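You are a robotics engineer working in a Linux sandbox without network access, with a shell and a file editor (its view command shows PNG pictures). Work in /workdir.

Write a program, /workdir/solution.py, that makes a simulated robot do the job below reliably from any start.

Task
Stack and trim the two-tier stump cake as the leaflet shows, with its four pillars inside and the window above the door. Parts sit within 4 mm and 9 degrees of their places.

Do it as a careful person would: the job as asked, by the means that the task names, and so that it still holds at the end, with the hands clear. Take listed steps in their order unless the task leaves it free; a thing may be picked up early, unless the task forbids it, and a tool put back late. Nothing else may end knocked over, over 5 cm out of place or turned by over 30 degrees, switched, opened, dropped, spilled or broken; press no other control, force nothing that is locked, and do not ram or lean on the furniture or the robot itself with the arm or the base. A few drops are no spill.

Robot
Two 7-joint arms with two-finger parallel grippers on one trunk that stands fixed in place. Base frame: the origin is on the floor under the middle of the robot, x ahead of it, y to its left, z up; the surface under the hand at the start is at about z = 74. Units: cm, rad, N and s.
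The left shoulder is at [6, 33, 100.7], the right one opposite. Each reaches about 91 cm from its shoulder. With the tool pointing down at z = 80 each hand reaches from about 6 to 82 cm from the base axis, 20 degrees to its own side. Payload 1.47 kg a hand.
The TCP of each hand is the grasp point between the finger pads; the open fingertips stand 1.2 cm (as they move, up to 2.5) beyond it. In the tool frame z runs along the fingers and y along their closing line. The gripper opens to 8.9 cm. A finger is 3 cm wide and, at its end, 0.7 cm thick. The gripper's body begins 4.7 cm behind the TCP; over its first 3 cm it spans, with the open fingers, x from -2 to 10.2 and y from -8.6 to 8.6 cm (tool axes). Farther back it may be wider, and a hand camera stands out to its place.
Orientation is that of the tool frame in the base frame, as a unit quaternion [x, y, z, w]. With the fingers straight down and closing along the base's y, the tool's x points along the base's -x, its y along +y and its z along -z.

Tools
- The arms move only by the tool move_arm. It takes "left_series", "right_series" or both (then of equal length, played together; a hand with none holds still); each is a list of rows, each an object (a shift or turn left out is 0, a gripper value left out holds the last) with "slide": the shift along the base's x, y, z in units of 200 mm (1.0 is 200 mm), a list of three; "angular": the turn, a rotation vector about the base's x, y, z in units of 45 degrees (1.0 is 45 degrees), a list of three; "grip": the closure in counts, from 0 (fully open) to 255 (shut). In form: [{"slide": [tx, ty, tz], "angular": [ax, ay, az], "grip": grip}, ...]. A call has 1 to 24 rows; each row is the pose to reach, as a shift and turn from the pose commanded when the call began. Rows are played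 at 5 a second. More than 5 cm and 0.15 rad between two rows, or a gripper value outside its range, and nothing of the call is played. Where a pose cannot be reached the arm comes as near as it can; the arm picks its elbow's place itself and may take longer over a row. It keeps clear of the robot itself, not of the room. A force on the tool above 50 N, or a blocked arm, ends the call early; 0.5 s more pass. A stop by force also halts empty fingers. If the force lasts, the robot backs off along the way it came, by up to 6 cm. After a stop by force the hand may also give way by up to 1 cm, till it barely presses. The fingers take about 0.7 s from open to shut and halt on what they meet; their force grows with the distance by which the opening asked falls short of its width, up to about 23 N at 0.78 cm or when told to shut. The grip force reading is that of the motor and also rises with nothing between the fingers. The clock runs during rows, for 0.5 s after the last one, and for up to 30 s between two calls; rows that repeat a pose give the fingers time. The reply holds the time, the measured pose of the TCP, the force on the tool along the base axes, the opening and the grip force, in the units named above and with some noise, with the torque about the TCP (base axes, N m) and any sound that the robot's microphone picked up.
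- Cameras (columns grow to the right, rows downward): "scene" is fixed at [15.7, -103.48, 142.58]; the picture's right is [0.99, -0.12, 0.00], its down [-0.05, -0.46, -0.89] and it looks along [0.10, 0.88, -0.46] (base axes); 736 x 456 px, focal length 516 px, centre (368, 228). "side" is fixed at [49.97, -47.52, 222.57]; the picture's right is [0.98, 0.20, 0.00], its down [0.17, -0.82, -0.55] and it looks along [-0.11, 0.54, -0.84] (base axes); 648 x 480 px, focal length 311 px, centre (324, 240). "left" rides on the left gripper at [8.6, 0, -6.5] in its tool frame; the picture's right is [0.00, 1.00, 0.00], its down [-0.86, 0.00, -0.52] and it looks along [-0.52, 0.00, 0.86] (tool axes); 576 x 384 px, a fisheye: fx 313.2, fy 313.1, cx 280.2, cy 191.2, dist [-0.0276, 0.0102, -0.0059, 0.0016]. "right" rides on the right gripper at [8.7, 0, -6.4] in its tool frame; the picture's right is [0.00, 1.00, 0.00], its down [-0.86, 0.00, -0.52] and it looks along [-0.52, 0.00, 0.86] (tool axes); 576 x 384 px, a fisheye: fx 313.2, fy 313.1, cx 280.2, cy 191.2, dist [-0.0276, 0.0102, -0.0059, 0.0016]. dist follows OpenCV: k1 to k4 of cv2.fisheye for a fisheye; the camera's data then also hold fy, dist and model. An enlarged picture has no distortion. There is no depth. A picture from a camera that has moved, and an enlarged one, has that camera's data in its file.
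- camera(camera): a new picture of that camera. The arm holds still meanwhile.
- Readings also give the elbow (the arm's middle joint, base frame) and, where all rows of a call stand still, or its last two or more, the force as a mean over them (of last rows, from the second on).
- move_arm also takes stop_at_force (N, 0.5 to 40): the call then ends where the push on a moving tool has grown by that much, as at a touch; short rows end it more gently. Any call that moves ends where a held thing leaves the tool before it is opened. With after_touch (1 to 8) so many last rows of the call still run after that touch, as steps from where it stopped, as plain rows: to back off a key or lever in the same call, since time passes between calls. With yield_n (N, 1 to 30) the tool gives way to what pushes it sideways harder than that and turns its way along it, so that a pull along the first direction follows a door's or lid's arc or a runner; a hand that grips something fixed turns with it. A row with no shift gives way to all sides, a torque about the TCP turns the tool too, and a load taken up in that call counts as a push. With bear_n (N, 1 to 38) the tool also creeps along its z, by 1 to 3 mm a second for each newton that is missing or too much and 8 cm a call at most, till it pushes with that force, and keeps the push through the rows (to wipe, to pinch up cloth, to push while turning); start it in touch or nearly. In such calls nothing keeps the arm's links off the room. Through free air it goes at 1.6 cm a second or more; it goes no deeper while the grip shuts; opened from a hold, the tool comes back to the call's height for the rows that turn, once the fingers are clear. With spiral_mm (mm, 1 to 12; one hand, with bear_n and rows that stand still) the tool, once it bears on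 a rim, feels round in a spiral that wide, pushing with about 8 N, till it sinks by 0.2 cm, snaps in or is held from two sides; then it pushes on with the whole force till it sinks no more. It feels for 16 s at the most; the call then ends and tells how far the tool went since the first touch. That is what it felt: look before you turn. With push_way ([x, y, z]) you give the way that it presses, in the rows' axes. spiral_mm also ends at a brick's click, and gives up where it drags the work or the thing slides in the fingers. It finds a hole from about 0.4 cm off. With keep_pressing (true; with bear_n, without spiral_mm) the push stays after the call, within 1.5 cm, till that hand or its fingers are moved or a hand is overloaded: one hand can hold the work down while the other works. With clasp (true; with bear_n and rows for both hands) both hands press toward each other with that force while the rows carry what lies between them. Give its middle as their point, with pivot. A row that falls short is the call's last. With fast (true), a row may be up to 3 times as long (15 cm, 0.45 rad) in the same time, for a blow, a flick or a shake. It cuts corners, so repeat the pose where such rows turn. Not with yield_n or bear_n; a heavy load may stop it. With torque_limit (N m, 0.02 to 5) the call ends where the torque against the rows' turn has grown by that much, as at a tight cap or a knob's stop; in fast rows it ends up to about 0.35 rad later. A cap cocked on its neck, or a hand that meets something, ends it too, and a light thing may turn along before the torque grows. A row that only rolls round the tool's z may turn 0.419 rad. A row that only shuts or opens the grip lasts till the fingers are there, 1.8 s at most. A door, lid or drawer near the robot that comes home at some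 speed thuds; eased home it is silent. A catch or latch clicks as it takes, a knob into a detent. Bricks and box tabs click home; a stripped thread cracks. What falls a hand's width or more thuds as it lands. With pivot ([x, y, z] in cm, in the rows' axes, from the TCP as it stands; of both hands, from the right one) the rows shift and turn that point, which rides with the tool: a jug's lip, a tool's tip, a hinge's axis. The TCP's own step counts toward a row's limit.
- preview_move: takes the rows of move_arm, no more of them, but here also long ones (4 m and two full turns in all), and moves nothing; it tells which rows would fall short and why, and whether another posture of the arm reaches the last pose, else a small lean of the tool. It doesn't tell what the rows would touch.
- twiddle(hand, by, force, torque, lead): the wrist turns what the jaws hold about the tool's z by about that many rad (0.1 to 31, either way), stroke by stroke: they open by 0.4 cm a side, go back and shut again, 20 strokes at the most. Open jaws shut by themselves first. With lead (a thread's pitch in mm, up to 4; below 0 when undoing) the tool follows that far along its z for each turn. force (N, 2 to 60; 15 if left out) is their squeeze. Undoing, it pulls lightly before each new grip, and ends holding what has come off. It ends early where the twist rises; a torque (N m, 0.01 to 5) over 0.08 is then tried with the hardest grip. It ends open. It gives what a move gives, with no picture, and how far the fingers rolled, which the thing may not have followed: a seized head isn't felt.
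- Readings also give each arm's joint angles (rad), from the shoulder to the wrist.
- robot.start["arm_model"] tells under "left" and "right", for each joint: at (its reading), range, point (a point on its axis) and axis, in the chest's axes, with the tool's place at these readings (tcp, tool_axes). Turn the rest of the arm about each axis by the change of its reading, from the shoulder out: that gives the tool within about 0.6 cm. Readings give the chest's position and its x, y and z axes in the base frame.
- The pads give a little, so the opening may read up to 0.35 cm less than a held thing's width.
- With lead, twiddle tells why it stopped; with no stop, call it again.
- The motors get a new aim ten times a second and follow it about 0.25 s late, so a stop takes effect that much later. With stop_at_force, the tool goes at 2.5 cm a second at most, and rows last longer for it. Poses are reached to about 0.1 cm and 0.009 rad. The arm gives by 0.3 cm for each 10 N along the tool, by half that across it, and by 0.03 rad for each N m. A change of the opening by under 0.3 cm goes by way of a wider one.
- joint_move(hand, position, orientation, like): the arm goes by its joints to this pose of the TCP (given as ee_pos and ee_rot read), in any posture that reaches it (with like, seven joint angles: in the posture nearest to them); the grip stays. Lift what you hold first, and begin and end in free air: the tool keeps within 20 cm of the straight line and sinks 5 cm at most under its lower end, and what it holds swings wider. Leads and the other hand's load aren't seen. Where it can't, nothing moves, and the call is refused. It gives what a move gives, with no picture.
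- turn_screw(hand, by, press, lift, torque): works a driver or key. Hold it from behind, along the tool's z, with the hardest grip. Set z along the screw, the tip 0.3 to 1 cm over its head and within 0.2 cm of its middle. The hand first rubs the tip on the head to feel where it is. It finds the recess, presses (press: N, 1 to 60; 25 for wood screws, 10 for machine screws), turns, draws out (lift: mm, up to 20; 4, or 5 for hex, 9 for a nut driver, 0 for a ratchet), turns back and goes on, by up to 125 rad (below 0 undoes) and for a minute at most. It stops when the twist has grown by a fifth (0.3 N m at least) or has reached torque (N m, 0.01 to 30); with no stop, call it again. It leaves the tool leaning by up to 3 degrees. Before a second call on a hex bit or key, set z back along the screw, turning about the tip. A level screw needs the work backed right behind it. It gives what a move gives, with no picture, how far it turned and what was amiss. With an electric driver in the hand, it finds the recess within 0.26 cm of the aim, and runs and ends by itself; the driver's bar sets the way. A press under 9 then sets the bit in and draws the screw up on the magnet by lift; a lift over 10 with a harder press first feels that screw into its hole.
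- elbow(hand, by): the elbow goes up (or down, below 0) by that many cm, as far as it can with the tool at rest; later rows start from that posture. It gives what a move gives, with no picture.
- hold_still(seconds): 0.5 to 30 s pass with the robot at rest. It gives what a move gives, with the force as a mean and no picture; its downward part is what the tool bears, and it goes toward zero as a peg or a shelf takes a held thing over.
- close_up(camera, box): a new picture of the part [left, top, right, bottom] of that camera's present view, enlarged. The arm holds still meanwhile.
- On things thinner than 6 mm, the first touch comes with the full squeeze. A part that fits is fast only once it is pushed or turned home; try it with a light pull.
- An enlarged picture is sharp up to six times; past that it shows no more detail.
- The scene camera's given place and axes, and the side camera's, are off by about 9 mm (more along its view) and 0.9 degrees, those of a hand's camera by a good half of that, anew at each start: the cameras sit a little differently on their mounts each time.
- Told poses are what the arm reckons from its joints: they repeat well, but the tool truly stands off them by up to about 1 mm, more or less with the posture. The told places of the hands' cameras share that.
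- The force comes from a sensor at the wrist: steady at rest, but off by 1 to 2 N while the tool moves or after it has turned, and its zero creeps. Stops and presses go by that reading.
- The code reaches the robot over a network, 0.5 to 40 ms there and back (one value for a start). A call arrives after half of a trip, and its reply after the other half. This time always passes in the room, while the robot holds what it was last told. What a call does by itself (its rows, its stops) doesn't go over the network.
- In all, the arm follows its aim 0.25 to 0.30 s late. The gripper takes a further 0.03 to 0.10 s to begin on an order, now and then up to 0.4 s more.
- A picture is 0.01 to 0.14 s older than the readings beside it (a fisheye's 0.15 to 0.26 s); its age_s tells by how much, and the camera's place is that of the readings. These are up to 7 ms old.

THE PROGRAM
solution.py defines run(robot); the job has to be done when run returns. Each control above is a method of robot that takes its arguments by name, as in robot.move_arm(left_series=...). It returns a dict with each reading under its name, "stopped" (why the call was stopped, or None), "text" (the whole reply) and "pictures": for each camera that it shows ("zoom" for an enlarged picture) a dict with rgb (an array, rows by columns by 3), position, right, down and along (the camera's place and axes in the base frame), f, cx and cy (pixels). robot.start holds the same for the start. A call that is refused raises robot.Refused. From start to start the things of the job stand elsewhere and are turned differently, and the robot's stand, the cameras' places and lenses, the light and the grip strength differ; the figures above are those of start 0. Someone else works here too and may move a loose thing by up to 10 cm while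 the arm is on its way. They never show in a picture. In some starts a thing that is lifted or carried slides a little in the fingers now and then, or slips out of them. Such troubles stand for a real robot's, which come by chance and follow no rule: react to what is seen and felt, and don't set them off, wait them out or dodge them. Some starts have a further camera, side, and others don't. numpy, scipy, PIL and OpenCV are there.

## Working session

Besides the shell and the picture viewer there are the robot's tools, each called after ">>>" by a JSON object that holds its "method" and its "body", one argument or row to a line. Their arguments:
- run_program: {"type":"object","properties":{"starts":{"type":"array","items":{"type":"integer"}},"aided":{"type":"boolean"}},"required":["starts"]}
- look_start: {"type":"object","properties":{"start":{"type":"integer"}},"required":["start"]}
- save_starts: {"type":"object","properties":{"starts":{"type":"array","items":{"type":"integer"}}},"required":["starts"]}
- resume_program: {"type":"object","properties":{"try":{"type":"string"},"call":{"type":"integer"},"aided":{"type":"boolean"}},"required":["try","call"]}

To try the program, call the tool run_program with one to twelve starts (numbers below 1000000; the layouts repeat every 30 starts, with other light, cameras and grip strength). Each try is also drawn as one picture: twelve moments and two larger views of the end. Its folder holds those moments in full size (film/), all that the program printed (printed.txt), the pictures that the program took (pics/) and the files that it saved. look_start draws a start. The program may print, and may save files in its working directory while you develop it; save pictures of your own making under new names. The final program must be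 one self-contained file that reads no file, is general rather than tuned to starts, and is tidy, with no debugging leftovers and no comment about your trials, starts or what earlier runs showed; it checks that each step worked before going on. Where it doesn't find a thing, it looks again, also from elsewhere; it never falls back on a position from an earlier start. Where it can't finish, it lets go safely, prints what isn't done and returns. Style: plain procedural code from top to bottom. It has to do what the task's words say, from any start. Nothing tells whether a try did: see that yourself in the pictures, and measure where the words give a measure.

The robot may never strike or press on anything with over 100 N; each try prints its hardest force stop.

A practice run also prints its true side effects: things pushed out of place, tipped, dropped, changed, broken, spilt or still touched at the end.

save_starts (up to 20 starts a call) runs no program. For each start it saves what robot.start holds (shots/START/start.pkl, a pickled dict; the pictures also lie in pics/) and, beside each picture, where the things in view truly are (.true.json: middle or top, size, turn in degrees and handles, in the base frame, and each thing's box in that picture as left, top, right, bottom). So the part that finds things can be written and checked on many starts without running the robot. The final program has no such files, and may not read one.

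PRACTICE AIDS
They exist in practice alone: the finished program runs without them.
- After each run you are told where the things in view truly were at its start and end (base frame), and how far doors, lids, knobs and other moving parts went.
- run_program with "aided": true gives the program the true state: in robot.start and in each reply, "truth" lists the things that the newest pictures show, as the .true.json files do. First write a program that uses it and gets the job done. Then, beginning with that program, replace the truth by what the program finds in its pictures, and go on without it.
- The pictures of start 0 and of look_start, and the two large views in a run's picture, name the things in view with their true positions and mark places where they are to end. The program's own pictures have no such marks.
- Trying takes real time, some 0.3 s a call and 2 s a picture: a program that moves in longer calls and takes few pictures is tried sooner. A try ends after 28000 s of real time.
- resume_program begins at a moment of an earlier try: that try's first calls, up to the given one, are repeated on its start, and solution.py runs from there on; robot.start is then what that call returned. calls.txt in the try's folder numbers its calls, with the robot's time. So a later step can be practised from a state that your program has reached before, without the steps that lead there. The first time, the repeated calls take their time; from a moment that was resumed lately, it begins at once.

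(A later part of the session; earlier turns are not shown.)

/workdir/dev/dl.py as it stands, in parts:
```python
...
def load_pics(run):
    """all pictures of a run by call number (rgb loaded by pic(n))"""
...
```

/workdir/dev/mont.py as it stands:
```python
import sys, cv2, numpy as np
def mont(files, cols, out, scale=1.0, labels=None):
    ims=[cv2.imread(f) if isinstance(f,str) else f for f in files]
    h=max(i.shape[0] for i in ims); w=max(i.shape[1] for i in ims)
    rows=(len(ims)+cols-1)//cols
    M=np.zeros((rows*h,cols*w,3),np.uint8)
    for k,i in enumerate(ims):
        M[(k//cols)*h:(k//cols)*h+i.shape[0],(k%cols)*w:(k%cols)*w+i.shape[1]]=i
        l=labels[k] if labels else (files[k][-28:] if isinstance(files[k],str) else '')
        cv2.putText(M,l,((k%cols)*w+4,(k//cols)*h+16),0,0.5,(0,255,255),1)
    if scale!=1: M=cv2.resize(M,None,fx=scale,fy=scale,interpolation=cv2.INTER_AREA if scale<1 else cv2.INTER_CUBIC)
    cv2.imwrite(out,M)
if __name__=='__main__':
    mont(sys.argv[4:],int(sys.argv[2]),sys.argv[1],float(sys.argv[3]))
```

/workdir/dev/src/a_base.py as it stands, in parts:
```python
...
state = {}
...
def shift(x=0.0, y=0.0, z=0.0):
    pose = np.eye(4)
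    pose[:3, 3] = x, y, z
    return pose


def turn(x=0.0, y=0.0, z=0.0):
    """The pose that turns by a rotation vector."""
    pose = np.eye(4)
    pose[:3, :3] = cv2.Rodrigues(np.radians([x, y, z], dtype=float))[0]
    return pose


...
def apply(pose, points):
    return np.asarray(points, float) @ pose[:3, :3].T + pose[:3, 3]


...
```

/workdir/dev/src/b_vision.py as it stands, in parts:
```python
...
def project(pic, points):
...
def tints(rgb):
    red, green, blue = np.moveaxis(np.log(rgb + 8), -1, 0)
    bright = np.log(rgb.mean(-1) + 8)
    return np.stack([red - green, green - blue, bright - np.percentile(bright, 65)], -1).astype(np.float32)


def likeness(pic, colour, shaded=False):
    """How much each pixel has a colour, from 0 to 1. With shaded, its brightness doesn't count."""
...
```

```bash
cd /workdir/dev && tail -n +331 src/e_task.py; cat wrap.py; cat build.sh lg.sh resume.sh
```

```text
            break
        home = goal @ inv(thing["held"][1])
        end = shift(*-way * stop_short(thing, goal, home)) @ home
        if clearance(apply(end, hand_skin(opening_of(hand))), obstacles(*things_of("board"))) < -0.2:
            break
        unsure = np.array([0.0, 0, 1]) if abs(way[2]) < 0.5 else np.cross(home[:3, 1], way)
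        unsure /= norm(unsure)
        line = shift(*(a * unsure + b * np.cross(way, unsure))) @ home
        if short_by(thing, goal) > depth + 1:
            slide(hand, shift(*-way * (depth + 1.1)) @ line, step=1.0)
        slide(hand, shift(*-way * (depth + 0.45)) @ line, step=0.3, guard=4)
        if slide(hand, shift(*-way * (depth - 0.6)) @ line, step=0.08, guard=2.5) or short_by(thing, goal) < depth - 0.45:
            return line if holds(hand, grip) else None
        slide(hand, shift(*-way * 0.7) @ tool_of(hand), step=0.3, settle=2)
    return None


def push_home(thing, grip, goal, line):
    """Pushes a part on till it touches home, or as far as the fingers may go, easing it where it binds."""
    hand, way = thing["held"][0], goal[:3, :3] @ WAYS[thing["kind"]][0]
    across = np.cross(line[:3, 1], way) / norm(np.cross(line[:3, 1], way))
    end = stop_short(thing, goal, line) or -0.5
    for ease in (0, 0.08, -0.08, 0.16, -0.16):
        eased = shift(*ease * across) @ line
        if ease:
            slide(hand, shift(*-way * (short_by(thing, goal) + 0.2)) @ eased)
        went = short_by(thing, goal) < end + 1 or slide(hand, shift(*-way * (end + 0.9)) @ eased, step=0.25, guard=4)
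        if went and slide(hand, shift(*-way * end) @ eased, step=0.08, guard=3) or short_by(thing, goal) < max(end, 0) + 0.25:
            return True
    return short_by(thing, goal) < max(end, 0) + (0.5 if thing["kind"] == "tier" else 0.9)


def insert(thing, plan, base):
    """Carries a held part to the cake, measures both, and puts it in. False if it is still out."""
    hand, grip = plan["hand"], plan["grip"]
    way, depth, _ = WAYS[thing["kind"]]
    seat = inv(base["pose"]) @ plan["target"]
    for _ in range(2):
        if not holds(hand, grip) or not measure_base(base, grip, hand, base["pose"] @ seat @ grip["tool"]):
            return False
        goal = base["pose"] @ seat
        out = -goal[:3, :3] @ way
        if travel(hand, shift(*out * (depth + 1.2) + (0, 0, 0.6)) @ goal @ inv(thing["held"][1])):
            line = feel_in(thing, grip, goal, depth)
            if line is not None and push_home(thing, grip, goal, line):
                return True
            if holds(hand, grip):
                slide(hand, shift(*out * (depth + 1.5 - short_by(thing, goal))) @ tool_of(hand), step=0.5, guard=8)
    return False


def set_down(thing, grip, pose, base=None):
    """Lowers a held part till it rests, at a pose or else on a free spot, and lets go."""
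    hand, rack = thing["held"][0], things_of("rack")[0]
    spots = ([pose] if base is None or base is rack else []) + free_spots(thing)
    spot = next((spot for spot in spots if not holds(hand, grip) or travel(hand, shift(z=4) @ spot @ inv(thing["held"][1]))), None)
    if holds(hand, grip):
        line = feel_in(thing, grip, pose, RACK_TOP - RACK_FLOOR) if spot is pose and base is rack else None
        thing["base"] = None if line is None else rack
        if line is None and spot is not None and base is not rack and measure_held(thing, grip):
            line = spot @ inv(thing["held"][1])
        if line is None or slide(hand, shift(z=0.6) @ line, step=0.4, guard=3):
            slide(hand, shift(z=-30 if line is None else -2) @ tool_of(hand), step=0.2 if line is None else 0.08, guard=2.5)
    let_go(hand, thing, grip)


def drag_clear(thing):
    """Draws a part that leaves the fingers no room toward free space, with the shut fingers on its top."""
    corners, choices, moves = corners_of(thing["shape"], thing["pose"]), [], []
    top = corners[corners[:, 2] > corners[:, 2].max() - 0.1].mean(0)
    bodies = [body for body in obstacles(thing, *things_of("board")) if body[1]["colour"] != "table"]
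    for heading, back, pitch in itertools.product(range(0, 360, 20), (0, 180), (0, 20, -20)):
        move = turn(z=heading) @ shift(3) @ turn(z=-heading)
        tool = shift(*top) @ aim(heading + back, pitch) @ shift(z=-fingertip(0))
        if all_clear([tool, move @ tool, shift(z=HOVER / 2) @ tool], hand_skin(0), bodies, 0.3):
            farther = norm(abs(apply(move, top)[:2]) - (48, 25))
            choices.append((0.2 * farther + abs(pitch) / 10 - 3 * clearance(apply(move, corners), bodies), shift(z=HOVER) @ tool))
            moves.append(move[:3, 3])
    hand = go_to_best(HANDS, choices) if choices else None
    if hand:
        above = tool_of(hand)
        move = moves[np.argmin([cost / 100 + norm(pose - above) for cost, pose in choices])]
        set_opening(hand, 0.1)
        if (slide(hand, shift(z=0.6 - HOVER) @ above, step=0.5, guard=4)
                and not slide(hand, shift(z=-0.6 - HOVER) @ above, step=0.08, guard=2.5)):
            play(hand, [(move * k / 10, np.zeros(3)) for k in range(1, 11)], bear_n=3)
            thing["pose"] = shift(*0.7 * move) @ thing["pose"]
        slide(hand, shift(z=HOVER) @ tool_of(hand), step=1.5)


def seated(thing, goal, slack):
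    """Whether a part is within slack of its place ("home"), short of it ("partly") or elsewhere (None)."""
    error, middle = inv(goal) @ thing["pose"], thing["shape"][0]["middle"]
    off = apply(error, middle) - middle
    turned = norm(turn_of(error)) if thing["kind"] in ("door", "fungus", "tier") else tilt_of(error)
    if norm(off) < slack and turned < 8:
        return "home"
    return "partly" if norm(np.cross(off, WAYS[thing["kind"]][0])) < 0.6 and norm(off) < 3 and turned < 15 else None


def sits(thing, hand, goal):
    """Checks in one or two pictures how a part that was let go sits at its place."""
    points, axes = corners_of(thing["shape"], goal, 0.8), upright_axes(thing, goal)
    sigma = (0.1, 0.1, 0.3, 0.3, 0.3, 0.1) if thing["kind"] == "pillar" else (0.3, 0.3, 0.15, 4, 4, 4)
    starts = [np.r_[goal[:3, :3] @ WAYS[thing["kind"]][0] * -out, 0, 0, 0] for out in (0.7, 1.4)]
    pics, verdict = [zoom(hand, points)], None
    while True:
        pose, support = best_fit(pics, thing["shape"], goal, sigma, neighbours(thing), axes, starts)
        if support > 0.45:
            thing["pose"] = pose
            verdict = seated(thing, goal, 0.25 if len(pics) == 1 else 0.35)
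        pic = view([hand], points, pics, skip=[thing]) if len(pics) == 1 and verdict != "home" else None
        if not pic:
            return verdict
        pics.append(pic)


def carry(thing, plan, base, seat):
    """Grips a part and takes it where the plan says. True if it is then seen to sit at its seat."""
    hand, grip, spin = plan["hand"], plan["grip"], inv(base["pose"] @ seat) @ plan["target"]
    if not grasp(thing, hand, grip):
        thing["misses"].append(grip["family"])
        if thing["base"]:
            thing["base"] = thing["base"] if len(thing["misses"]) < 2 else None
            take_stock()
    elif not lift(thing):
        thing["misses"].append(grip["family"])
        let_go(hand, thing, grip)
        thing["pose"], thing["base"] = thing["from"]
    elif not plan["final"]:
        thing["moves"] += 1
        set_down(thing, grip, plan["target"])
    elif insert(thing, plan, base):
        let_go(hand, thing, grip)
        verdict = sits(thing, hand, base["pose"] @ seat @ spin)
        thing["base"] = base if verdict else None
        return verdict == "home"
    elif holds(hand, grip):
        thing["misses"].append(grip["family"])
        set_down(thing, grip, *thing["from"])
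    else:
        let_go(hand, thing, grip)
        goal = base["pose"] @ seat @ spin
        if norm((thing["pose"] - goal)[:3, 3]) < WAYS[thing["kind"]][1] + 3 and sits(thing, hand, goal) == "home":
            return True
        take_stock()
    return False


def fit_part(kind, base, seat):
    """Puts one part of a kind at its seat on the large or the small tier, trying again as needed."""
    for _ in range(10):
        thing = min((thing for thing in things_of(kind) if not thing["done"]),
                    key=lambda thing: (thing["base"] is not base, len(thing["misses"]), thing["pose"] is None, -thing["moves"]))
        if not locate(thing):
            return False
        home = seated(thing, base["pose"] @ seat, 0.25) == "home"
        plan = None if home else plan_for(thing, base["pose"] @ seat)
        if home or plan and carry(thing, plan, base, seat):
            thing["done"], thing["base"] = True, base
            return True
        if not plan:
            thing["misses"].append(None)
            if kind != "tier" and not thing["base"]:
                drag_clear(thing)
    return False


def prepare(robot):
    """Finds the cake, calibrates both hand cameras on it and surveys the table."""
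    start = robot.start
    state.clear()
    state.update({"robot": robot, "readings": dict(start), "table": 74.0, "things": [], "surveys": 0, "places": {},
                  "busy": None, "arm": {hand: read_arm(start, hand) for hand in HANDS},
                  "offset": {hand: np.zeros(3) for hand in HANDS}, "mount": {hand: np.eye(4) for hand in HANDS}})
    state["first"] = {hand: read_picture(hand, start["pictures"][hand], tool_of(hand), opening_of(hand)) for hand in HANDS}
    state["table tint"] = {hand: table_tint(pic) for hand, pic in state["first"].items()}
    cake = add_thing("cake")
    cake["pose"] = find_cake([state["first"]["right"]], 0.55)
    for move in ((-4, -10, 2), (0, 18, 0), (8, -8, 0)):
        if cake["pose"] is None and slide("right", shift(*move) @ tool_of("right"), settle=2):
            cake["pose"] = find_cake([snap("right")], 0.55)
    if cake["pose"] is None:
        return False
    room = add_thing("room", find_leaflet(list(state["first"].values()), cake))
    for hand in HANDS:
        pose = calibrate(hand, cake)
        if pose is None:
            return False
        if hand == HANDS[0]:
            cake["pose"] = pose
            state["table"] = room["pose"][2, 3] = pose[2, 3] - CAKE_HEIGHT
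        else:
            state["offset"][hand] = (cake["pose"][:3, 3] - pose[:3, 3]).clip(-0.4, 0.4)
    rack = add_thing("rack", shift(z=-100))
    for kind, places in RACK_PLACES.items():
        for x, y in places:
            add_thing(kind, rack["pose"] @ shift(x, y, RACK_FLOOR), base=rack)
    for kind in ("tier", "ring", "door") + ("fungus",) * 3 + ("toadstool",) * 2:
        add_thing(kind)
    take_stock()
    return True


def run(robot):
    if not prepare(robot):
        print("Nothing is done: the large tier could not be found and measured.")
        return
    cake, tier = things_of("cake")[0], things_of("tier")[0]
    steps = [("pillar", cake, shift(x, y, -9.0)) for x, y in PILLAR_HOLES]
    steps += [("tier", cake, TIER_SEAT), ("door", cake, DOOR_SLOT)]
    steps += [("fungus", cake, slot) for slot in FUNGUS_SLOTS]
    steps += [("toadstool", cake, shift(x, y)) for x, y in TOADSTOOL_HOLES]
    steps += [("candle", tier, shift(x, y, TIER_HEIGHT - WAYS["candle"][1])) for x, y in CANDLE_HOLES]
    while steps and fit_part(*steps[0]):
        steps.pop(0)
    for hand in HANDS:
        park(hand)
    print("Not done: " + ", ".join(kind for kind, _, _ in steps) if steps else "The cake is stacked and trimmed.")


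# ================================================================ DEV ONLY
import pickle as _pk, time as _tm, os as _os, traceback as _tb, functools as _ft, sys as _sys
_L=dict(n=0,calls=[],lines=[],depth=0,t0=_tm.time(),truth={},ims=0,treal=0.0)
_OUT=_os.environ.get('DEVOUT','.')
def _log(*a):
    _L['lines'].append('%4d %5.0f '%(_L['n'],state.get('readings',{}).get('time_s',0))+' '*_L['depth']+' '.join(str(x) for x in a))
def _r(v,n=2): return np.round(np.asarray(v,float),n).tolist()
def _ps(T): return None if T is None else '%s h%.1f t%.1f'%(_r(T[:3,3]),math.degrees(math.atan2(T[1,0],T[0,0])),tilt_of(T))
def _six(D): return _r(D[:3,3])+_r(turn_of(D),1)
_call0=call
def call(control,**kw):
    t=_tm.time(); _L['n']+=1
    try: r=_call0(control,**kw)
    except Exception as e:
        _L['calls'].append((control,kw,('refused',str(e)))); _log('REFUSED',control,str(e)[:200]); raise
    _L['treal']+=_tm.time()-t
    _L['calls'].append((control,kw,{k:(v if k!='pictures' else {a:{c:d for c,d in b.items() if c!='rgb'} for a,b in v.items()}) for k,v in r.items()}))
    if r['stopped']:
        h='left' if 'left_series' in kw or kw.get('hand')=='left' else 'right'
        _log('stop',str(r['stopped'])[:90] if 'changed by as much' not in r['stopped'] else 'touch',kw.get('stop_at_force'),_r(tool_of(h)[:3,3]),'F',r.get(h+'_wrist_force'))
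    for l in r['text'].split('\n'):
        if 'sound' in l.lower() or 'thud' in l or 'heard' in l: _log('SOUND',l[:150])
    return r
_L['fits']=[]; _L['pics']=[]
def _slim(p): return {k:v for k,v in p.items() if k!='rgb' and isinstance(k,str) and k not in COLOURS}
def _kind(shape): return next((k for k,v in SHAPES.items() if v is shape),shape)
_rp0=read_picture
def read_picture(*a):
    p=_rp0(*a); p['n']=_L['n']; _L['pics'].append(_slim(p)); return p
_fit0=fit
def fit(pics,shape,pose,sigma,others=(),reach=0.6,axes=None):
    P,q=_fit0(pics,shape,pose,sigma,others,reach,axes)
    who=_sys._getframe(1).f_code.co_name
    if who=='best_fit': who=_sys._getframe(2).f_code.co_name+'+'
    if who!='recognise' and not any(f['n']==_L['n'] and f['who']==who for f in _L['fits'][-1:]):
        _L['fits'].append(dict(n=_L['n'],who=who,pics=[_slim(p) for p in pics],kind=_kind(shape),pose=pose,sigma=sigma,others=list(others),reach=reach,axes=axes,out=P,q=q,tint=state['table tint']))
    if who not in('recognise',):
        A=pose if axes is None else axes
        _log('fit',who,_six(inv(A)@P@inv(pose)@A),'sup %.2f'%q)
        _save(pics[-1],shape,P,others,who)
    return P,q
def _save(pic,shape,P,others,who):
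    im=np.ascontiguousarray(pic['rgb'][...,::-1].clip(0,255).astype(np.uint8))
    e=find_edges(pic,shape,P,list(others),0.12)
    if e:
        w=apply(P,e['points'])
        for u,r,k in zip(project(pic,w),misfit(e,w),e['worth']):
            cv2.circle(im,tuple(np.round(u*4).astype(int)),6 if pic['dist'] is None else 2,(0,255,0) if abs(r)<.07 and k>.12 else (255,0,255),-1,cv2.LINE_AA,2)
    cv2.imwrite(_OUT+'/f%04d_%s.jpg'%(_L['n'],who),im,[1,85])
def _trace(name,show=None,pre=None):
    f=globals()[name]
    def g(*a,**k):
        if pre: _log(name,pre(*a,**k))
        _L['depth']+=1
        try: r=f(*a,**k)
        finally: _L['depth']-=1
        s=show(r,*a,**k) if show else r
        if s is not None: _log(name,'->',s)
        return r
    globals()[name]=g
def _rec(r,thing,pics,mid):
    _save(pics[-1],thing['shape'],r[0],[],'rec%d'%_L['ims']); _L['ims']+=1
    return '%s %s %.2f n%d'%(thing['kind'],_ps(r[0]),r[1],len(pics))
_trace('recognise',_rec)
_trace('calibrate',lambda r,h,c:'%s %s mount %s'%(h,_ps(r),_six(state['mount'][h])))
_trace('find_tier',lambda r,k,p,*a,**kw:'%s %s %.2f'%(k,_ps(r[0]),r[1]) if _L['depth']!=1 or state['surveys'] else None)
_trace('find_rack',lambda r,*a:str(_ps(r)))
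_trace('find_leaflet',lambda r,*a:_ps(r))
_trace('find_ring',lambda r,*a:str(_ps(r)))
_trace('find_boards',lambda r,*a:[(_ps(p),_r(s[0]['corners'][-1,:2]*2,1)) for p,s in r])
_trace('free_move',lambda r,h,g:None if r else 'FAILED %s to %s from %s'%(h,_ps(g),_ps(tool_of(h))))
_trace('go_to_best',lambda r,*a:None if r else 'FAILED')
_trace('plan_for',lambda r,t,g:'NONE' if r is None else '%s fam%d c%.1f final %s w%.1f pick %s put %s'%(r['hand'],r['grip']['family'],r['cost'],r['final'],r['grip']['opening'],_ps(t['pose']@r['grip']['tool']),_ps(r['target']@r['grip']['tool'])))
_MID={'door':('door',(0,0,-.1)),'fungus':('fungus',(0,-.125,.15)),'toadstool':('toadstool',(0,0,.92)),'pillar':('pillar',(0,0,4.575)),'tier':('small',(0,0,2.65)),'candle':('candle',(0,0,3.75)),'cake':('large',(0,0,-5.1))}
def _err(kind,P):
    T=next((c[2]['truth'] for c in _L['calls'][::-1] if c[0] in('camera','close_up') and 'truth' in c[2]),None)
    if T is None or P is None: return ''
    T=[t for t in (T['things'] if isinstance(T,dict) else T) if _MID[kind][0] in t['name'] and 'board' not in t['name']]
    if not T: return 'unseen'
    c=apply(P,_MID[kind][1]); t=min(T,key=lambda t:norm(c-t['centre']))
    return 'ERR %s yaw %.0f/%.0f tilt %.0f/%.0f'%(_r(c-t['centre']),math.degrees(math.atan2(P[1,0],P[0,0])),t['yaw'],tilt_of(P),t['tilt'])
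_trace('grasp',lambda r,t,h,g:'%s open %.2f gf %.1f at %s %s'%(r,opening_of(h),state['readings'][h+'_grip_force'],_ps(t['pose']),_err(t['kind'],t['pose'])))
_trace('measure_held',lambda r,t,g:'%s %s'%(r,_err(t['kind'],tool_of(t['held'][0])@t['held'][1])))
_trace('measure_base',lambda r,b,*a:'%s %s'%(r,_err(b['kind'],b['pose'])))
_trace('sits',lambda r,t,h,g:'%s %s %s'%(r if r=='home' else 'FALSE '+str(r),_six(inv(g)@t['pose']),_err(t['kind'],t['pose'])))
_trace('feel_in',lambda r,t,g,goal,d:'FAILED' if r is None else 'in at %s'%_six(inv(goal)@tool_of(t['held'][0])@t['held'][1]))
_trace('push_home',lambda r,t,g,goal,*a:'%s end %s'%(r,_six(inv(goal)@tool_of(t['held'][0])@t['held'][1])))
for _n in('inspect','locate','insert','measure_tier','lift','glide','swing'): _trace(_n,lambda r,*a,**k:None if r else 'FALSE')
_trace('drag_clear',lambda r,t:_ps(t['pose']),lambda t:_ps(t['pose']))
_trace('take_stock',lambda r:None,lambda:'')
_trace('set_down',lambda r,*a:None,lambda t,g,p,*a:_ps(p))
_trace('fit_part',lambda r,*a:None if r else 'FAILED',lambda k,b,s:'=== '+k)
_L.update(step=0,skip=0,resume=None)
_fp0=fit_part
def fit_part(*a):
    _L['step']+=1
    if _L['step']<=_L['skip']: return True
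    _pk.dump((_L['step'],_L['n'],dict({k:v for k,v in state.items() if k not in('robot','survey','readings')},readings={k:v for k,v in state['readings'].items() if k!='pictures'},first={h:dict(_slim(p),rgb=p['rgb'].astype(np.uint8)) for h,p in state['first'].items()})),open(_OUT+'/state_%04d.pkl'%_L['n'],'wb'))
    return _fp0(*a)
_prep0=prepare
def prepare(robot):
    if not _L['resume']: return _prep0(robot)
    step,_L['n0'],s=_pk.load(open(_L['resume'],'rb')); _L['skip']=step-1
    state.update(s); state['robot']=robot; state['readings'].update(robot.start)
    for t in state['things']:
        if t['kind'] in SHAPES: t['shape']=SHAPES[t['kind']]
        t.setdefault('moves',0); t.setdefault('rough',False)
    return True
_run0=run
def run(robot):
    try: _run0(robot)
    except BaseException: _log(_tb.format_exc()); print(_tb.format_exc()[-700:])
    open(_OUT+'/log.txt','w').write('\n'.join(_L['lines'])+'\n')
    _pk.dump((_L['calls'],robot.start),open(_OUT+'/calls.pkl','wb'))
    _pk.dump(_L['fits'],open(_OUT+'/fits.pkl','wb'))
    _pk.dump(dict(pics=[_slim(p) for p in _L['pics']],tint=state['table tint'],mount=state['mount'],offset=state['offset'],table=state['table']),open(_OUT+'/pics.pkl','wb'))
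    bad=[l[11:].strip()[:60] for l in _L['lines'] if any(w in l for w in('FAIL','FALSE','REFUSED','NONE','False','SOUND'))]
    print('calls',_L['n'],'sim %.0f real %.0f robot %.0f'%(state['readings']['time_s'],_tm.time()-_L['t0'],_L['treal']),'flags',len(bad),bad[:4])
#!/bin/bash
cd /workdir/dev
if [ "$1" = final ]; then cat src/*.py > ../solution.py; else cat src/*.py wrap.py $1 > ../solution.py; fi
python3 -m py_compile ../solution.py && wc -l ../solution.py
#!/bin/bash
# lg.sh RUN FROM TO
awk -v a=$2 -v b=${3:-99999} '$1>=a && $1<=b' /workdir/runs/$1*/log.txt | grep -v "fit measure_base\|fit sits\|fit grasp\|fit measure_held\|find_tier\|fit calibrate\|fit find_rack\|find_boards" | sed 's/  */ /g; s/; the commanded pose is now the None//' | cut -c1-170
#!/bin/bash
# resume.sh STATEFILE [extra.py]
cd /workdir/dev
cat src/*.py wrap.py > ../solution.py; echo "_L['resume']='$(realpath $1)'" >> ../solution.py; [ -n "$2" ] && cat $2 >> ../solution.py
python3 -m py_compile ../solution.py && wc -l ../solution.py
```

```bash
cd /workdir/dev && tail -n 8 src/c_arm.py; head -80 src/d_find.py; cat dl.py
```

```text
        lengths = norm(probes - eye, axis=1)
        load = [body for thing in loads for body in placed(thing["shape"], pose @ thing["held"][1])]
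        hidden = np.mean(cast(bodies + load, eye, (probes - eye) / lengths[:, None])[1] < lengths - 1.5)
        apart = min([norm((middle - eye) / norm(middle - eye) - sight) for sight in sights], default=1)
        turned = 0 if like is None else norm(turn_of(pose @ inv(like))) / 25
        choices.append((8 * hidden + 6 * max(0, 0.7 - apart) + farther / 12 + abs(pitch - 5) / 30 + turned, pose))
    hand = go_to_best(hands, choices)
    return zoom(hand, points) if hand else None


# ---------------------------------------------------------------- finding the things

CELL = 0.2
HOLES = {"cake": [(PILLAR_HOLES, 1.09), (TOADSTOOL_HOLES, 0.46)], "tier": [(CANDLE_HOLES, 0.625)]}
# For each loose part: the usual area of its first colour, and the turns in which it can rest.
RESTING = {
    "door": (14.0, [turn(x=angle) for angle in (0, -43, 112)] + [turn(y=angle) for angle in (-90, 90)]),
    "fungus": (5.5, [turn()]),
    "toadstool": (5.5, [turn(x=73), turn(), turn(x=180)]),
    "candle": (6.0, [turn(x=90), turn()]),
    "pillar": (16.0, [turn(x=90)]),
}


def add_thing(kind, pose=None, shape=None, base=None):
    thing = dict(kind=kind, pose=pose, shape=shape or SHAPES[kind], base=base,
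                 held=None, done=False, rough=False, moves=0, misses=[])
    state["things"].append(thing)
    return thing


def things_of(*kinds):
    return [thing for thing in state["things"] if thing["kind"] in kinds]


def move_thing(thing, pose):
    """Gives a thing a new pose and takes along what stands on it."""
    for rider in state["things"]:
        if rider["base"] is thing:
            move_thing(rider, pose @ inv(thing["pose"]) @ rider["pose"])
    thing["pose"] = pose


def grid_of(xs, ys, cell=CELL):
    x, y = np.meshgrid(np.arange(*xs, cell), np.arange(*ys, cell))
    return np.stack([x, y, 0 * x], -1)


def from_above(pic, image, grid, height, bodies=()):
    """A picture's image laid on a level plane, and where that plane is in plain sight."""
    points, eye = grid + (0, 0, height), pic["pose"][:3, 3]
    pixels, sights = project(pic, points), (points[::3, ::3] - eye).reshape(-1, 3)
    lengths = norm(sights, axis=1)
    free = cast(pic["fingers"] + list(bodies), eye, sights / lengths[:, None])[1] > lengths - 0.5
    free = free.reshape(points[::3, ::3].shape[:2]).repeat(3, 0).repeat(3, 1)[:grid.shape[0], :grid.shape[1]]
    return sample(image, pixels), free & within(pic, pixels)


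def mean_of(layers):
    """The mean of (image, in sight) pairs."""
    return sum(image * seen for image, seen in layers) / np.maximum(sum(seen * 1.0 for _, seen in layers), 1)


def colour_map(pics, colour, grid, heights, bodies=()):
    return mean_of([from_above(pic, likeness(pic, colour), grid, z, bodies) for pic in pics for z in heights])


def hole_map(pics, radius, grid, height):
    """How much each place on a plane looks like a dark hole of a radius."""
    disc = cv2.getStructuringElement(cv2.MORPH_ELLIPSE, (2 * round(radius / CELL) + 5,) * 2)
    layers = []
    for pic in pics:
        bright, seen = from_above(pic, np.log(pic["rgb"][..., 0] + 12), grid, height)
        darker = cv2.morphologyEx(bright, cv2.MORPH_BLACKHAT, disc).clip(0, 0.9)
        layers.append((cv2.GaussianBlur(darker, (0, 0), 0.55 * radius / CELL), seen))
    return np.sqrt(mean_of(layers))


def best_match(layers, grid, yaws):
    """The level pose at which the (map, spots, weight) layers have the highest mean, and that mean."""
    best, pad, (rows, columns) = (-1.0, None), round(10 / CELL), grid.shape[:2]
    padded = [np.pad(image * weight / len(spots), pad).astype(np.float32) for image, spots, weight in layers]
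    for yaw in yaws:
        total = np.zeros((rows, columns), np.float32)
        for image, (_, spots, _) in zip(padded, layers):
            for i, j in np.round(np.array(spots) @ turn(z=yaw)[:2, :2].T / CELL + pad).astype(int):
                total += image[j:j + rows, i:i + columns]
        if total.max() > best[0]:
"""offline helpers: loads the src pieces into this namespace"""
import glob,json,pickle,os,sys,time
_d=os.path.dirname(os.path.abspath(__file__))
for _f in sorted(glob.glob(_d+'/src/*.py')): exec(compile(open(_f).read(),_f,'exec'))
from mont import mont
np.set_printoptions(precision=3,suppress=True,linewidth=160)
def reset():
    state.update({'offset':{h:np.zeros(3) for h in HANDS},'mount':{h:np.eye(4) for h in HANDS},'table':74.0,'table tint':{},'fisheye':{}})
def load_start(n):
    reset(); s=pickle.load(open(f'/workdir/shots/{n}/start.pkl','rb')); out={}
    for h in HANDS:
        T=shift(*s[h+'_ee_pos']); T[:3,:3]=Rotation.from_quat(s[h+'_ee_rot']).as_matrix()
        out[h]=read_picture(h,s['pictures'][h],T,8.88); state['table tint'][h]=table_tint(out[h])
    return s,out
def load_png(f,hand,opening=8.88):
    d=json.load(open(f[:-4]+'.json')); d['rgb']=cv2.imread(f)[...,::-1]
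    p=read_picture(hand,d,np.eye(4),opening); return read_picture(hand,d,p['told']@inv(LENS),opening)
def draw(pic,shape,pose,others=(),im=None,reach=0.12):
    im=np.ascontiguousarray(pic['rgb'][...,::-1].clip(0,255).astype(np.uint8)) if im is None else im
    e=find_edges(pic,shape,pose,list(others),reach)
    if e:
        w=apply(pose,e['points'])
        for u,r,k in zip(project(pic,w),misfit(e,w),e['worth']):
            cv2.circle(im,tuple(np.round(u*4).astype(int)),6 if pic['dist'] is None else 2,(0,255,0) if abs(r)<.07 and k>.12 else (255,0,255),-1,cv2.LINE_AA,2)
    return im

def load_fits(run):
    """recorded fit inputs of a run, with their pictures"""
    run=glob.glob('/workdir/runs/%s*'%run)[0]
    calls,start=pickle.load(open(run+'/calls.pkl','rb'))
    files=dict(zip([k+1 for k,c in enumerate(calls) if c[0] in('camera','close_up') and not isinstance(c[2],tuple)],sorted((f for f in glob.glob(run+'/pics/*.png') if '/000_' not in f),key=lambda f:int(os.path.basename(f).split('_')[0]))))
    fits=pickle.load(open(run+('/fits.pkl' if os.path.exists(run+'/fits.pkl') else '/replay/fits.pkl'),'rb'))
    for f in fits:
        for p in f['pics']: p['file']=files.get(p['n'])
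    return fits
def wake(f):
    state['table tint']=f['tint']
    for p in f['pics']:
        p['rgb']=cv2.GaussianBlur(np.asarray(cv2.imread(p['file'])[...,::-1],np.float32),(0,0),0.6 if p['dist'] is not None else 1.0)
    f['shape']=SHAPES[f['kind']] if isinstance(f['kind'],str) else f['kind']
    return f
def six(D): return np.r_[D[:3,3].round(2),turn_of(D).round(1)]

def load_pics(run):
    """all pictures of a run by call number (rgb loaded by pic(n))"""
    run=glob.glob('/workdir/runs/%s*'%run)[0]
    calls,start=pickle.load(open(run+'/calls.pkl','rb'))
    files=dict(zip([k+1 for k,c in enumerate(calls) if c[0] in('camera','close_up') and not isinstance(c[2],tuple)],sorted((f for f in glob.glob(run+'/pics/*.png') if '/000_' not in f),key=lambda f:int(os.path.basename(f).split('_')[0]))))
    d=pickle.load(open(run+('/pics.pkl' if os.path.exists(run+'/pics.pkl') else '/replay/pics.pkl'),'rb'))
    state.update({'table tint':d['tint'],'mount':d['mount'],'offset':d['offset'],'table':d['table']})
    P={p['n']:p for p in d['pics'] if p['n']}
    def pic(n):
        p=P[n]; p['file']=files[n]
        if 'rgb' not in p: p['rgb']=cv2.GaussianBlur(np.asarray(cv2.imread(p['file'])[...,::-1],np.float32),(0,0),0.6 if p['dist'] is not None else 1.0)
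        t=calls[n-1][2].get('truth'); p['truth']=t['things'] if isinstance(t,dict) else t
        return p
    return pic,sorted(P),calls
def wire(p,shape,pose,others=(),gamma=0.7):
    im=cv2.imread(p['file']); im=(255*(im/im.max())**gamma).astype(np.uint8)
    return draw(p,shape,pose,others,im)
```

```bash
cd /workdir/dev && ls ../runs/ && ./lg.sh 015_start3 280 420 | head -90; ls ../runs/015_start3/pics | tail -40 | tr '\n' ' '
```

```text
002_start0
003_start0
004_start1
005_start1
006_start1
007_start1
008_start1
009_start1
009_start2
009_start4
010_start4
011_start4
012_start1
012_start2
012_start4
012_start5
013_start4
014_start5
015_start0
015_start1
015_start11
015_start14
015_start17
015_start19
015_start2
015_start3
015_start4
015_start7
 281 481 feel_in -> in at [-0.02, -2.24, 0.04, 0.2, 0.0, 0.0]
 283 486 stop touch 3 [48.47, -20.4, 80.12] F [0.2, -0.6, 0.1]
 283 486 push_home -> True end [0.03, 0.02, -0.04, -0.3, -0.1, -0.1]
 286 489 sits -> home [0.07, 0.1, -0.14, 2.5, 0.2, -0.2] ERR [-0.02, 0.13, 0.01] yaw -22/-22 tilt 3/3
 286 489 fit_part === fungus
 291 495 recognise -> fungus [44.35, -28.28, 75.34] h167.8 t1.0 0.82 n2
 291 495 plan_for -> right fam91 c5.8 final True w6.0 pick [44.71, -26.77, 77.85] h77.7 t171.4 put [44.91, -17.71, 83.43] h-134.4 t172.0
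 299 510 grasp -> True open 4.45 gf 17.2 at [44.33, -28.3, 75.36] h167.8 t0.9 ERR [-0.05, 0.02, 0.01] yaw 168/168 tilt 1/0
 305 520 measure_base -> True ERR [-0.19, 0.11, 0.08] yaw -90/-90 tilt 0/0
 310 535 measure_held -> True ERR [-0.06, 0.12, -0.01] yaw -45/-45 tilt 0/1
 313 540 feel_in -> in at [0.06, -2.17, -0.05, -0.4, 0.2, -0.2]
 315 545 stop touch 3 [45.0, -17.73, 83.38] F [-0.4, -0.4, 0.0]
 315 545 push_home -> True end [0.03, 0.05, -0.01, 0.0, 0.1, -0.1]
 318 548 sits -> home [0.03, -0.02, 0.03, 2.4, 0.1, -0.4] ERR [-0.09, 0.04, 0.13] yaw -45/-45 tilt 2/3
 318 548 fit_part === fungus
 327 562 inspect -> FALSE
 327 562 take_stock 
 351 590 find_rack -> [59.78, 19.52, 74.02] h-83.7 t0.0
 351 590 recognise -> fungus [33.43, -27.9, 74.57] h-105.7 t4.3 0.37 n2
 351 590 recognise -> toadstool [43.29, 23.37, 75.04] h-142.0 t61.3 0.30 n4
 351 590 recognise -> toadstool [62.09, 6.07, 74.92] h-170.9 t73.0 0.51 n4
 363 614 inspect -> FALSE
 363 614 take_stock 
 385 643 find_rack -> [59.73, 19.56, 74.02] h-83.5 t0.0
 385 643 recognise -> fungus [33.61, -28.0, 74.67] h-105.3 t4.8 0.39 n4
 385 643 recognise -> toadstool [42.99, 23.66, 75.28] h-154.9 t65.9 0.27 n3
 385 643 recognise -> toadstool [62.04, 6.06, 74.94] h-169.0 t75.1 0.56 n3
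 395 664 inspect -> FALSE
 395 664 locate -> FALSE
 395 664 fit_part -> FAILED
346_zoom.json 346_zoom.png 352_zoom.json 352_zoom.png 361_zoom.json 361_zoom.png 370_zoom.json 370_zoom.png 375_left.json 375_left.png 379_left.json 379_left.png 382_left.json 382_left.png 389_right.json 389_right.png 392_right.json 392_right.png 395_right.json 395_right.png 399_zoom.json 399_zoom.png 408_zoom.json 408_zoom.png 412_left.json 412_left.png 415_left.json 415_left.png 418_left.json 418_left.png 424_right.json 424_right.png 427_right.json 427_right.png 431_right.json 431_right.png 433_zoom.json 433_zoom.png 441_zoom.json 441_zoom.png 
```

```bash
cd /workdir/dev && cat > t14.py <<'E'
from dl import *
pic,ns,calls=load_pics('015_start3')
sel=[n for n in ns if 319<=n<=327 or 352<=n<=363 or 386<=n<=395]
print(sel)
fs=[]
for n in sel:
    p=pic(n); fs.append(p['file'])
    t=[t for t in p['truth'] if 'fungus' in t['name']]
    print(n,p['hand'],p['pose'][:3,3].round(1),[(x['name'],np.round(x['centre'],1).tolist()) for x in t], p['rgb'].shape)
print(fs)
open('/tmp/fs','w').write(' '.join(fs))
E
OMP_NUM_THREADS=1 python3 t14.py && python3 mont.py pics/m1.png 3 0.6 $(cat /tmp/fs) && echo ok; ./lg.sh 015_start3 0 100 | grep -i "recognise\|calibr"
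```

```text
[327, 355, 363, 387, 395]
327 left [ 25.6 -23.6  92.1] [('marzipan shelf fungus', [33.6, -28.0, 74.7]), ('marzipan shelf fungus', [46.0, -16.7, 81.0]), ('marzipan shelf fungus', [49.1, -18.8, 78.2])] (576, 576, 3)
355 right [ 39.  -23.8  92.3] [('marzipan shelf fungus', [33.6, -28.0, 74.7]), ('marzipan shelf fungus', [46.0, -16.7, 81.0]), ('marzipan shelf fungus', [49.1, -18.8, 78.2])] (576, 576, 3)
363 left [ 24.8 -27.3  92.2] [('marzipan shelf fungus', [33.6, -28.0, 74.7]), ('marzipan shelf fungus', [46.0, -16.7, 81.0]), ('marzipan shelf fungus', [49.1, -18.8, 78.2])] (576, 576, 3)
387 right [ 39.2 -23.9  92.4] [('marzipan shelf fungus', [33.6, -28.0, 74.7]), ('marzipan shelf fungus', [46.0, -16.7, 81.0]), ('marzipan shelf fungus', [49.1, -18.8, 78.2])] (576, 576, 3)
395 left [ 24.8 -27.3  92.3] [('marzipan shelf fungus', [33.6, -28.0, 74.7]), ('marzipan shelf fungus', [46.0, -16.7, 81.0]), ('marzipan shelf fungus', [49.1, -18.8, 78.2])] (576, 576, 3)
['/workdir/runs/015_start3/pics/370_zoom.png', '/workdir/runs/015_start3/pics/399_zoom.png', '/workdir/runs/015_start3/pics/408_zoom.png', '/workdir/runs/015_start3/pics/433_zoom.png', '/workdir/runs/015_start3/pics/441_zoom.png']
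ok
 20 26 calibrate -> right [52.53, -9.92, 84.22] h-89.9 t0.0 mount [0.11, -0.25, 0.14, 0.5, 0.2, 0.0]
 43 58 calibrate -> left [52.59, -9.98, 84.21] h-90.2 t0.0 mount [0.36, -0.15, 0.43, 0.1, 0.0, -0.1]
 65 86 recognise -> door [38.37, 21.93, 77.54] h24.9 t1.6 0.49 n5
 65 86 recognise -> fungus [44.33, -28.31, 75.57] h167.8 t1.3 0.50 n4
 65 86 recognise -> fungus [33.38, -27.95, 74.51] h-107.0 t4.8 0.34 n2
 65 86 recognise -> fungus [46.78, -59.15, 73.81] h-164.0 t2.6 0.55 n2
 65 86 recognise -> toadstool [42.82, 24.6, 75.15] h-176.0 t64.8 0.52 n4
 65 86 recognise -> toadstool [62.05, 6.08, 74.96] h-170.2 t75.1 0.48 n3
```

View /workdir/dev/pics/m1.png

```text
The path /workdir/dev/pics/m1.png does not exist. Please provide a valid path.
```

```bash
cd /workdir/dev && cat mont.py; ls pics | head -3; ls ../pics 2>/dev/null | head; find /workdir -name m1.png
```

```text
import sys, cv2, numpy as np
def mont(files, cols, out, scale=1.0, labels=None):
    ims=[cv2.imread(f) if isinstance(f,str) else f for f in files]
    h=max(i.shape[0] for i in ims); w=max(i.shape[1] for i in ims)
    rows=(len(ims)+cols-1)//cols
    M=np.zeros((rows*h,cols*w,3),np.uint8)
    for k,i in enumerate(ims):
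        M[(k//cols)*h:(k//cols)*h+i.shape[0],(k%cols)*w:(k%cols)*w+i.shape[1]]=i
        l=labels[k] if labels else (files[k][-28:] if isinstance(files[k],str) else '')
        cv2.putText(M,l,((k%cols)*w+4,(k//cols)*h+16),0,0.5,(0,255,255),1)
    if scale!=1: M=cv2.resize(M,None,fx=scale,fy=scale,interpolation=cv2.INTER_AREA if scale<1 else cv2.INTER_CUBIC)
    cv2.imwrite(out,M)
if __name__=='__main__':
    mont(sys.argv[4:],int(sys.argv[2]),sys.argv[1],float(sys.argv[3]))
m1.png
m2.png
/workdir/pics/m1.pngls: cannot access 'pics': No such file or directory
```

```bash
cd /workdir/dev && python3 mont.py /workdir/pics/m1.png 3 0.6 $(cat /tmp/fs) && ls -la /workdir/pics/m1.png
```

```text
-rw-r--r-- 1 agent agent 724274 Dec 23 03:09 /workdir/pics/m1.png
```

View /workdir/pics/m1.png

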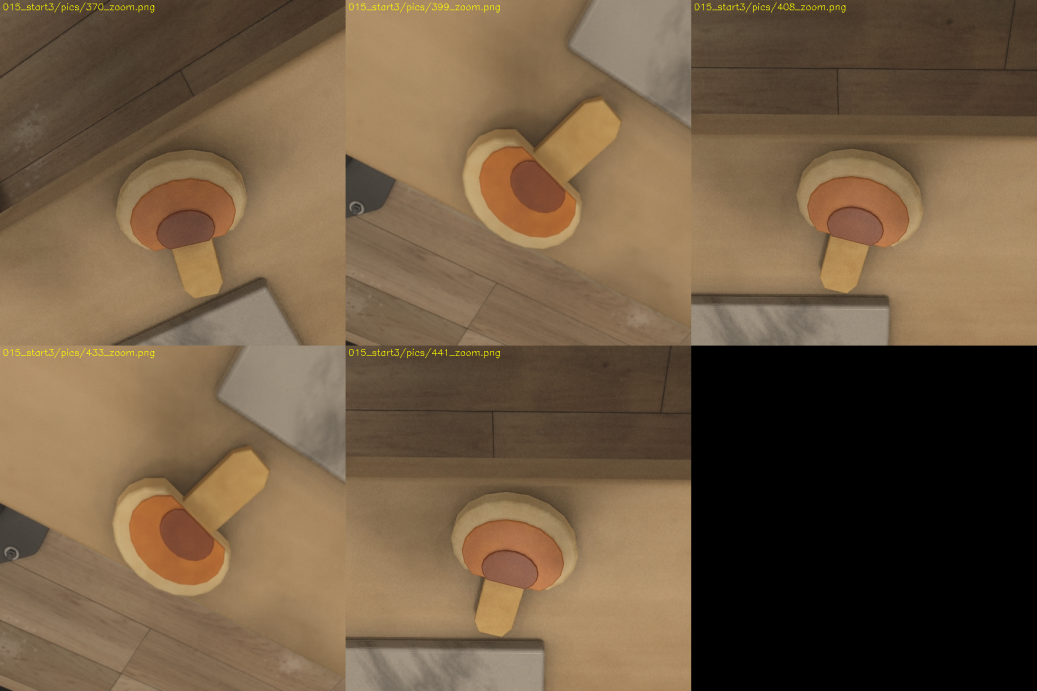

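```bash
cd /workdir/dev && cat > t14.py <<'E'
from dl import *
pic,ns,calls=load_pics('015_start3')
print(state['table tint'])
for n in (327,355,363,395):
    p=pic(n)
    P=shift(33.6,-28.0,74.55)@turn(z=-106)
    t=tints(p['rgb'])-state['table tint'][p['hand']]
    for name,pt in (('orange',(1.4,-1.0,0.74)),('orange',(0,-1.9,0.74)),('orange',(-1.4,-1.0,0.74)),('rust',(0,-0.6,0.88)),('rim',(0,-2.75,0.6)),('tab',(0,1.4,0.23)),('table',(4,0,-0.55))):
        u=project(p,apply(P,pt)).round().astype(int)
        print(n,p['hand'],name,t[u[1]-3:u[1]+3,u[0]-3:u[0]+3].mean((0,1)).round(2),p['rgb'][u[1],u[0]].round())
    print('orange px',(likeness(p,'orange')>0.5).sum(), 'area', (likeness(p,'orange')>0.5).sum()*(norm(p['pose'][:3,3]-P[:3,3])/p['f'][0])**2)
E
OMP_NUM_THREADS=1 python3 t14.py; for s in 1 4 14; do echo start $s; grep -B3 -A2 "inspect -> FALSE" ../runs/015_start$s/log.txt | cut -c1-150; done
```

```text
{'right': array([0.198, 0.331, 0.   ], dtype=float32), 'left': array([0.192, 0.296, 0.   ], dtype=float32)}
327 left orange [ 0.22  0.1  -0.12] [151.  97.  63.]
327 left orange [ 0.24  0.16 -0.21] [140.  89.  53.]
327 left orange [ 0.22  0.13 -0.09] [158. 101.  64.]
327 left rust [ 0.18 -0.07 -0.36] [109.  73.  57.]
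327 left rim [-0.02  0.03 -0.02] [142. 118.  83.]
327 left tab [0.06 0.19 0.08] [173. 132.  78.]
327 left table [-0.    0.    0.05] [154. 127.  93.]
orange px 2120 area 1.1456651453313247
355 right orange [ 0.29  0.29 -0.16] [171. 102.  51.]
355 right orange [ 0.27  0.24 -0.15] [169. 103.  54.]
355 right orange [ 0.28  0.29 -0.15] [173. 104.  52.]
355 right rust [ 0.3   0.01 -0.4 ] [126.  74.  50.]
355 right rim [-0.04 -0.    0.17] [188. 160. 113.]
355 right tab [0.06 0.17 0.  ] [175. 133.  77.]
355 right table [-0.   -0.02  0.02] [165. 134.  96.]
orange px 11004 area 5.323291556806579
363 left orange [ 0.24  0.13 -0.11] [161. 101.  63.]
363 left orange [ 0.21  0.1  -0.05] [166. 109.  70.]
363 left orange [ 0.21  0.1  -0.07] [164. 106.  69.]
363 left rust [ 0.19 -0.06 -0.13] [148.  99.  77.]
363 left rim [-0.02  0.02  0.03] [156. 130.  93.]
363 left tab [0.05 0.18 0.09] [178. 137.  81.]
363 left table [ 0.    0.   -0.14] [131. 106.  77.]
orange px 841 area 0.49070655819818415
395 left orange [ 0.23  0.13 -0.1 ] [169. 109.  67.]
395 left orange [ 0.2   0.1  -0.05] [173. 114.  74.]
395 left orange [ 0.21  0.1  -0.07] [170. 111.  73.]
395 left rust [ 0.18 -0.07 -0.13] [149.  99.  77.]
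395 left rim [-0.03  0.03  0.03] [163. 137.  97.]
395 left tab [0.05 0.18 0.08] [186. 143.  86.]
395 left table [ 0.   -0.   -0.15] [136. 111.  81.]
orange px 823 area 0.4790096315366732
start 1
 331   567   fit sits+ [-0.03, -0.0, -0.11, 2.1, -1.5, -0.0] sup 1.00
 331   567  sits -> home [-0.02, 0.0, -0.06, 2.5, 0.4, -0.0] ERR [0.07, 0.06, 0.03] yaw -47/-47 tilt 3/3
 331   567 fit_part === fungus
 333   569   inspect -> FALSE
 333   569   take_stock 
 356   600    find_tier -> tier [48.45, -5.09, 84.37] h-94.7 t0.0 0.71
start 4
 270   451   fit sits+ [0.0, -0.02, -0.11, 1.9, -0.9, -0.5] sup 1.00
 270   451  sits -> home [0.02, 0.0, -0.06, 2.1, -0.1, -0.5] ERR [0.13, 0.09, 0.1] yaw -21/-22 tilt 2/3
 270   451 fit_part === fungus
 275   457   inspect -> FALSE
 275   457   take_stock 
 296   487    find_tier -> tier [54.09, 0.05, 84.36] h-93.9 t0.0 0.73
start 14
 274   460   fit sits+ [-0.07, 0.03, 0.1, 0.2, -0.6, 0.7] sup 0.89
 274   460  sits -> home [-0.04, -0.07, 0.1, 0.6, 0.2, 0.7] ERR [-0.08, -0.04, 0.33] yaw -89/-90 tilt 1/0
 274   460 fit_part === fungus
 278   464   inspect -> FALSE
 278   464   take_stock 
 304   501    find_tier -> tier [64.89, 4.89, 84.44] h-92.1 t0.0 0.82
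```

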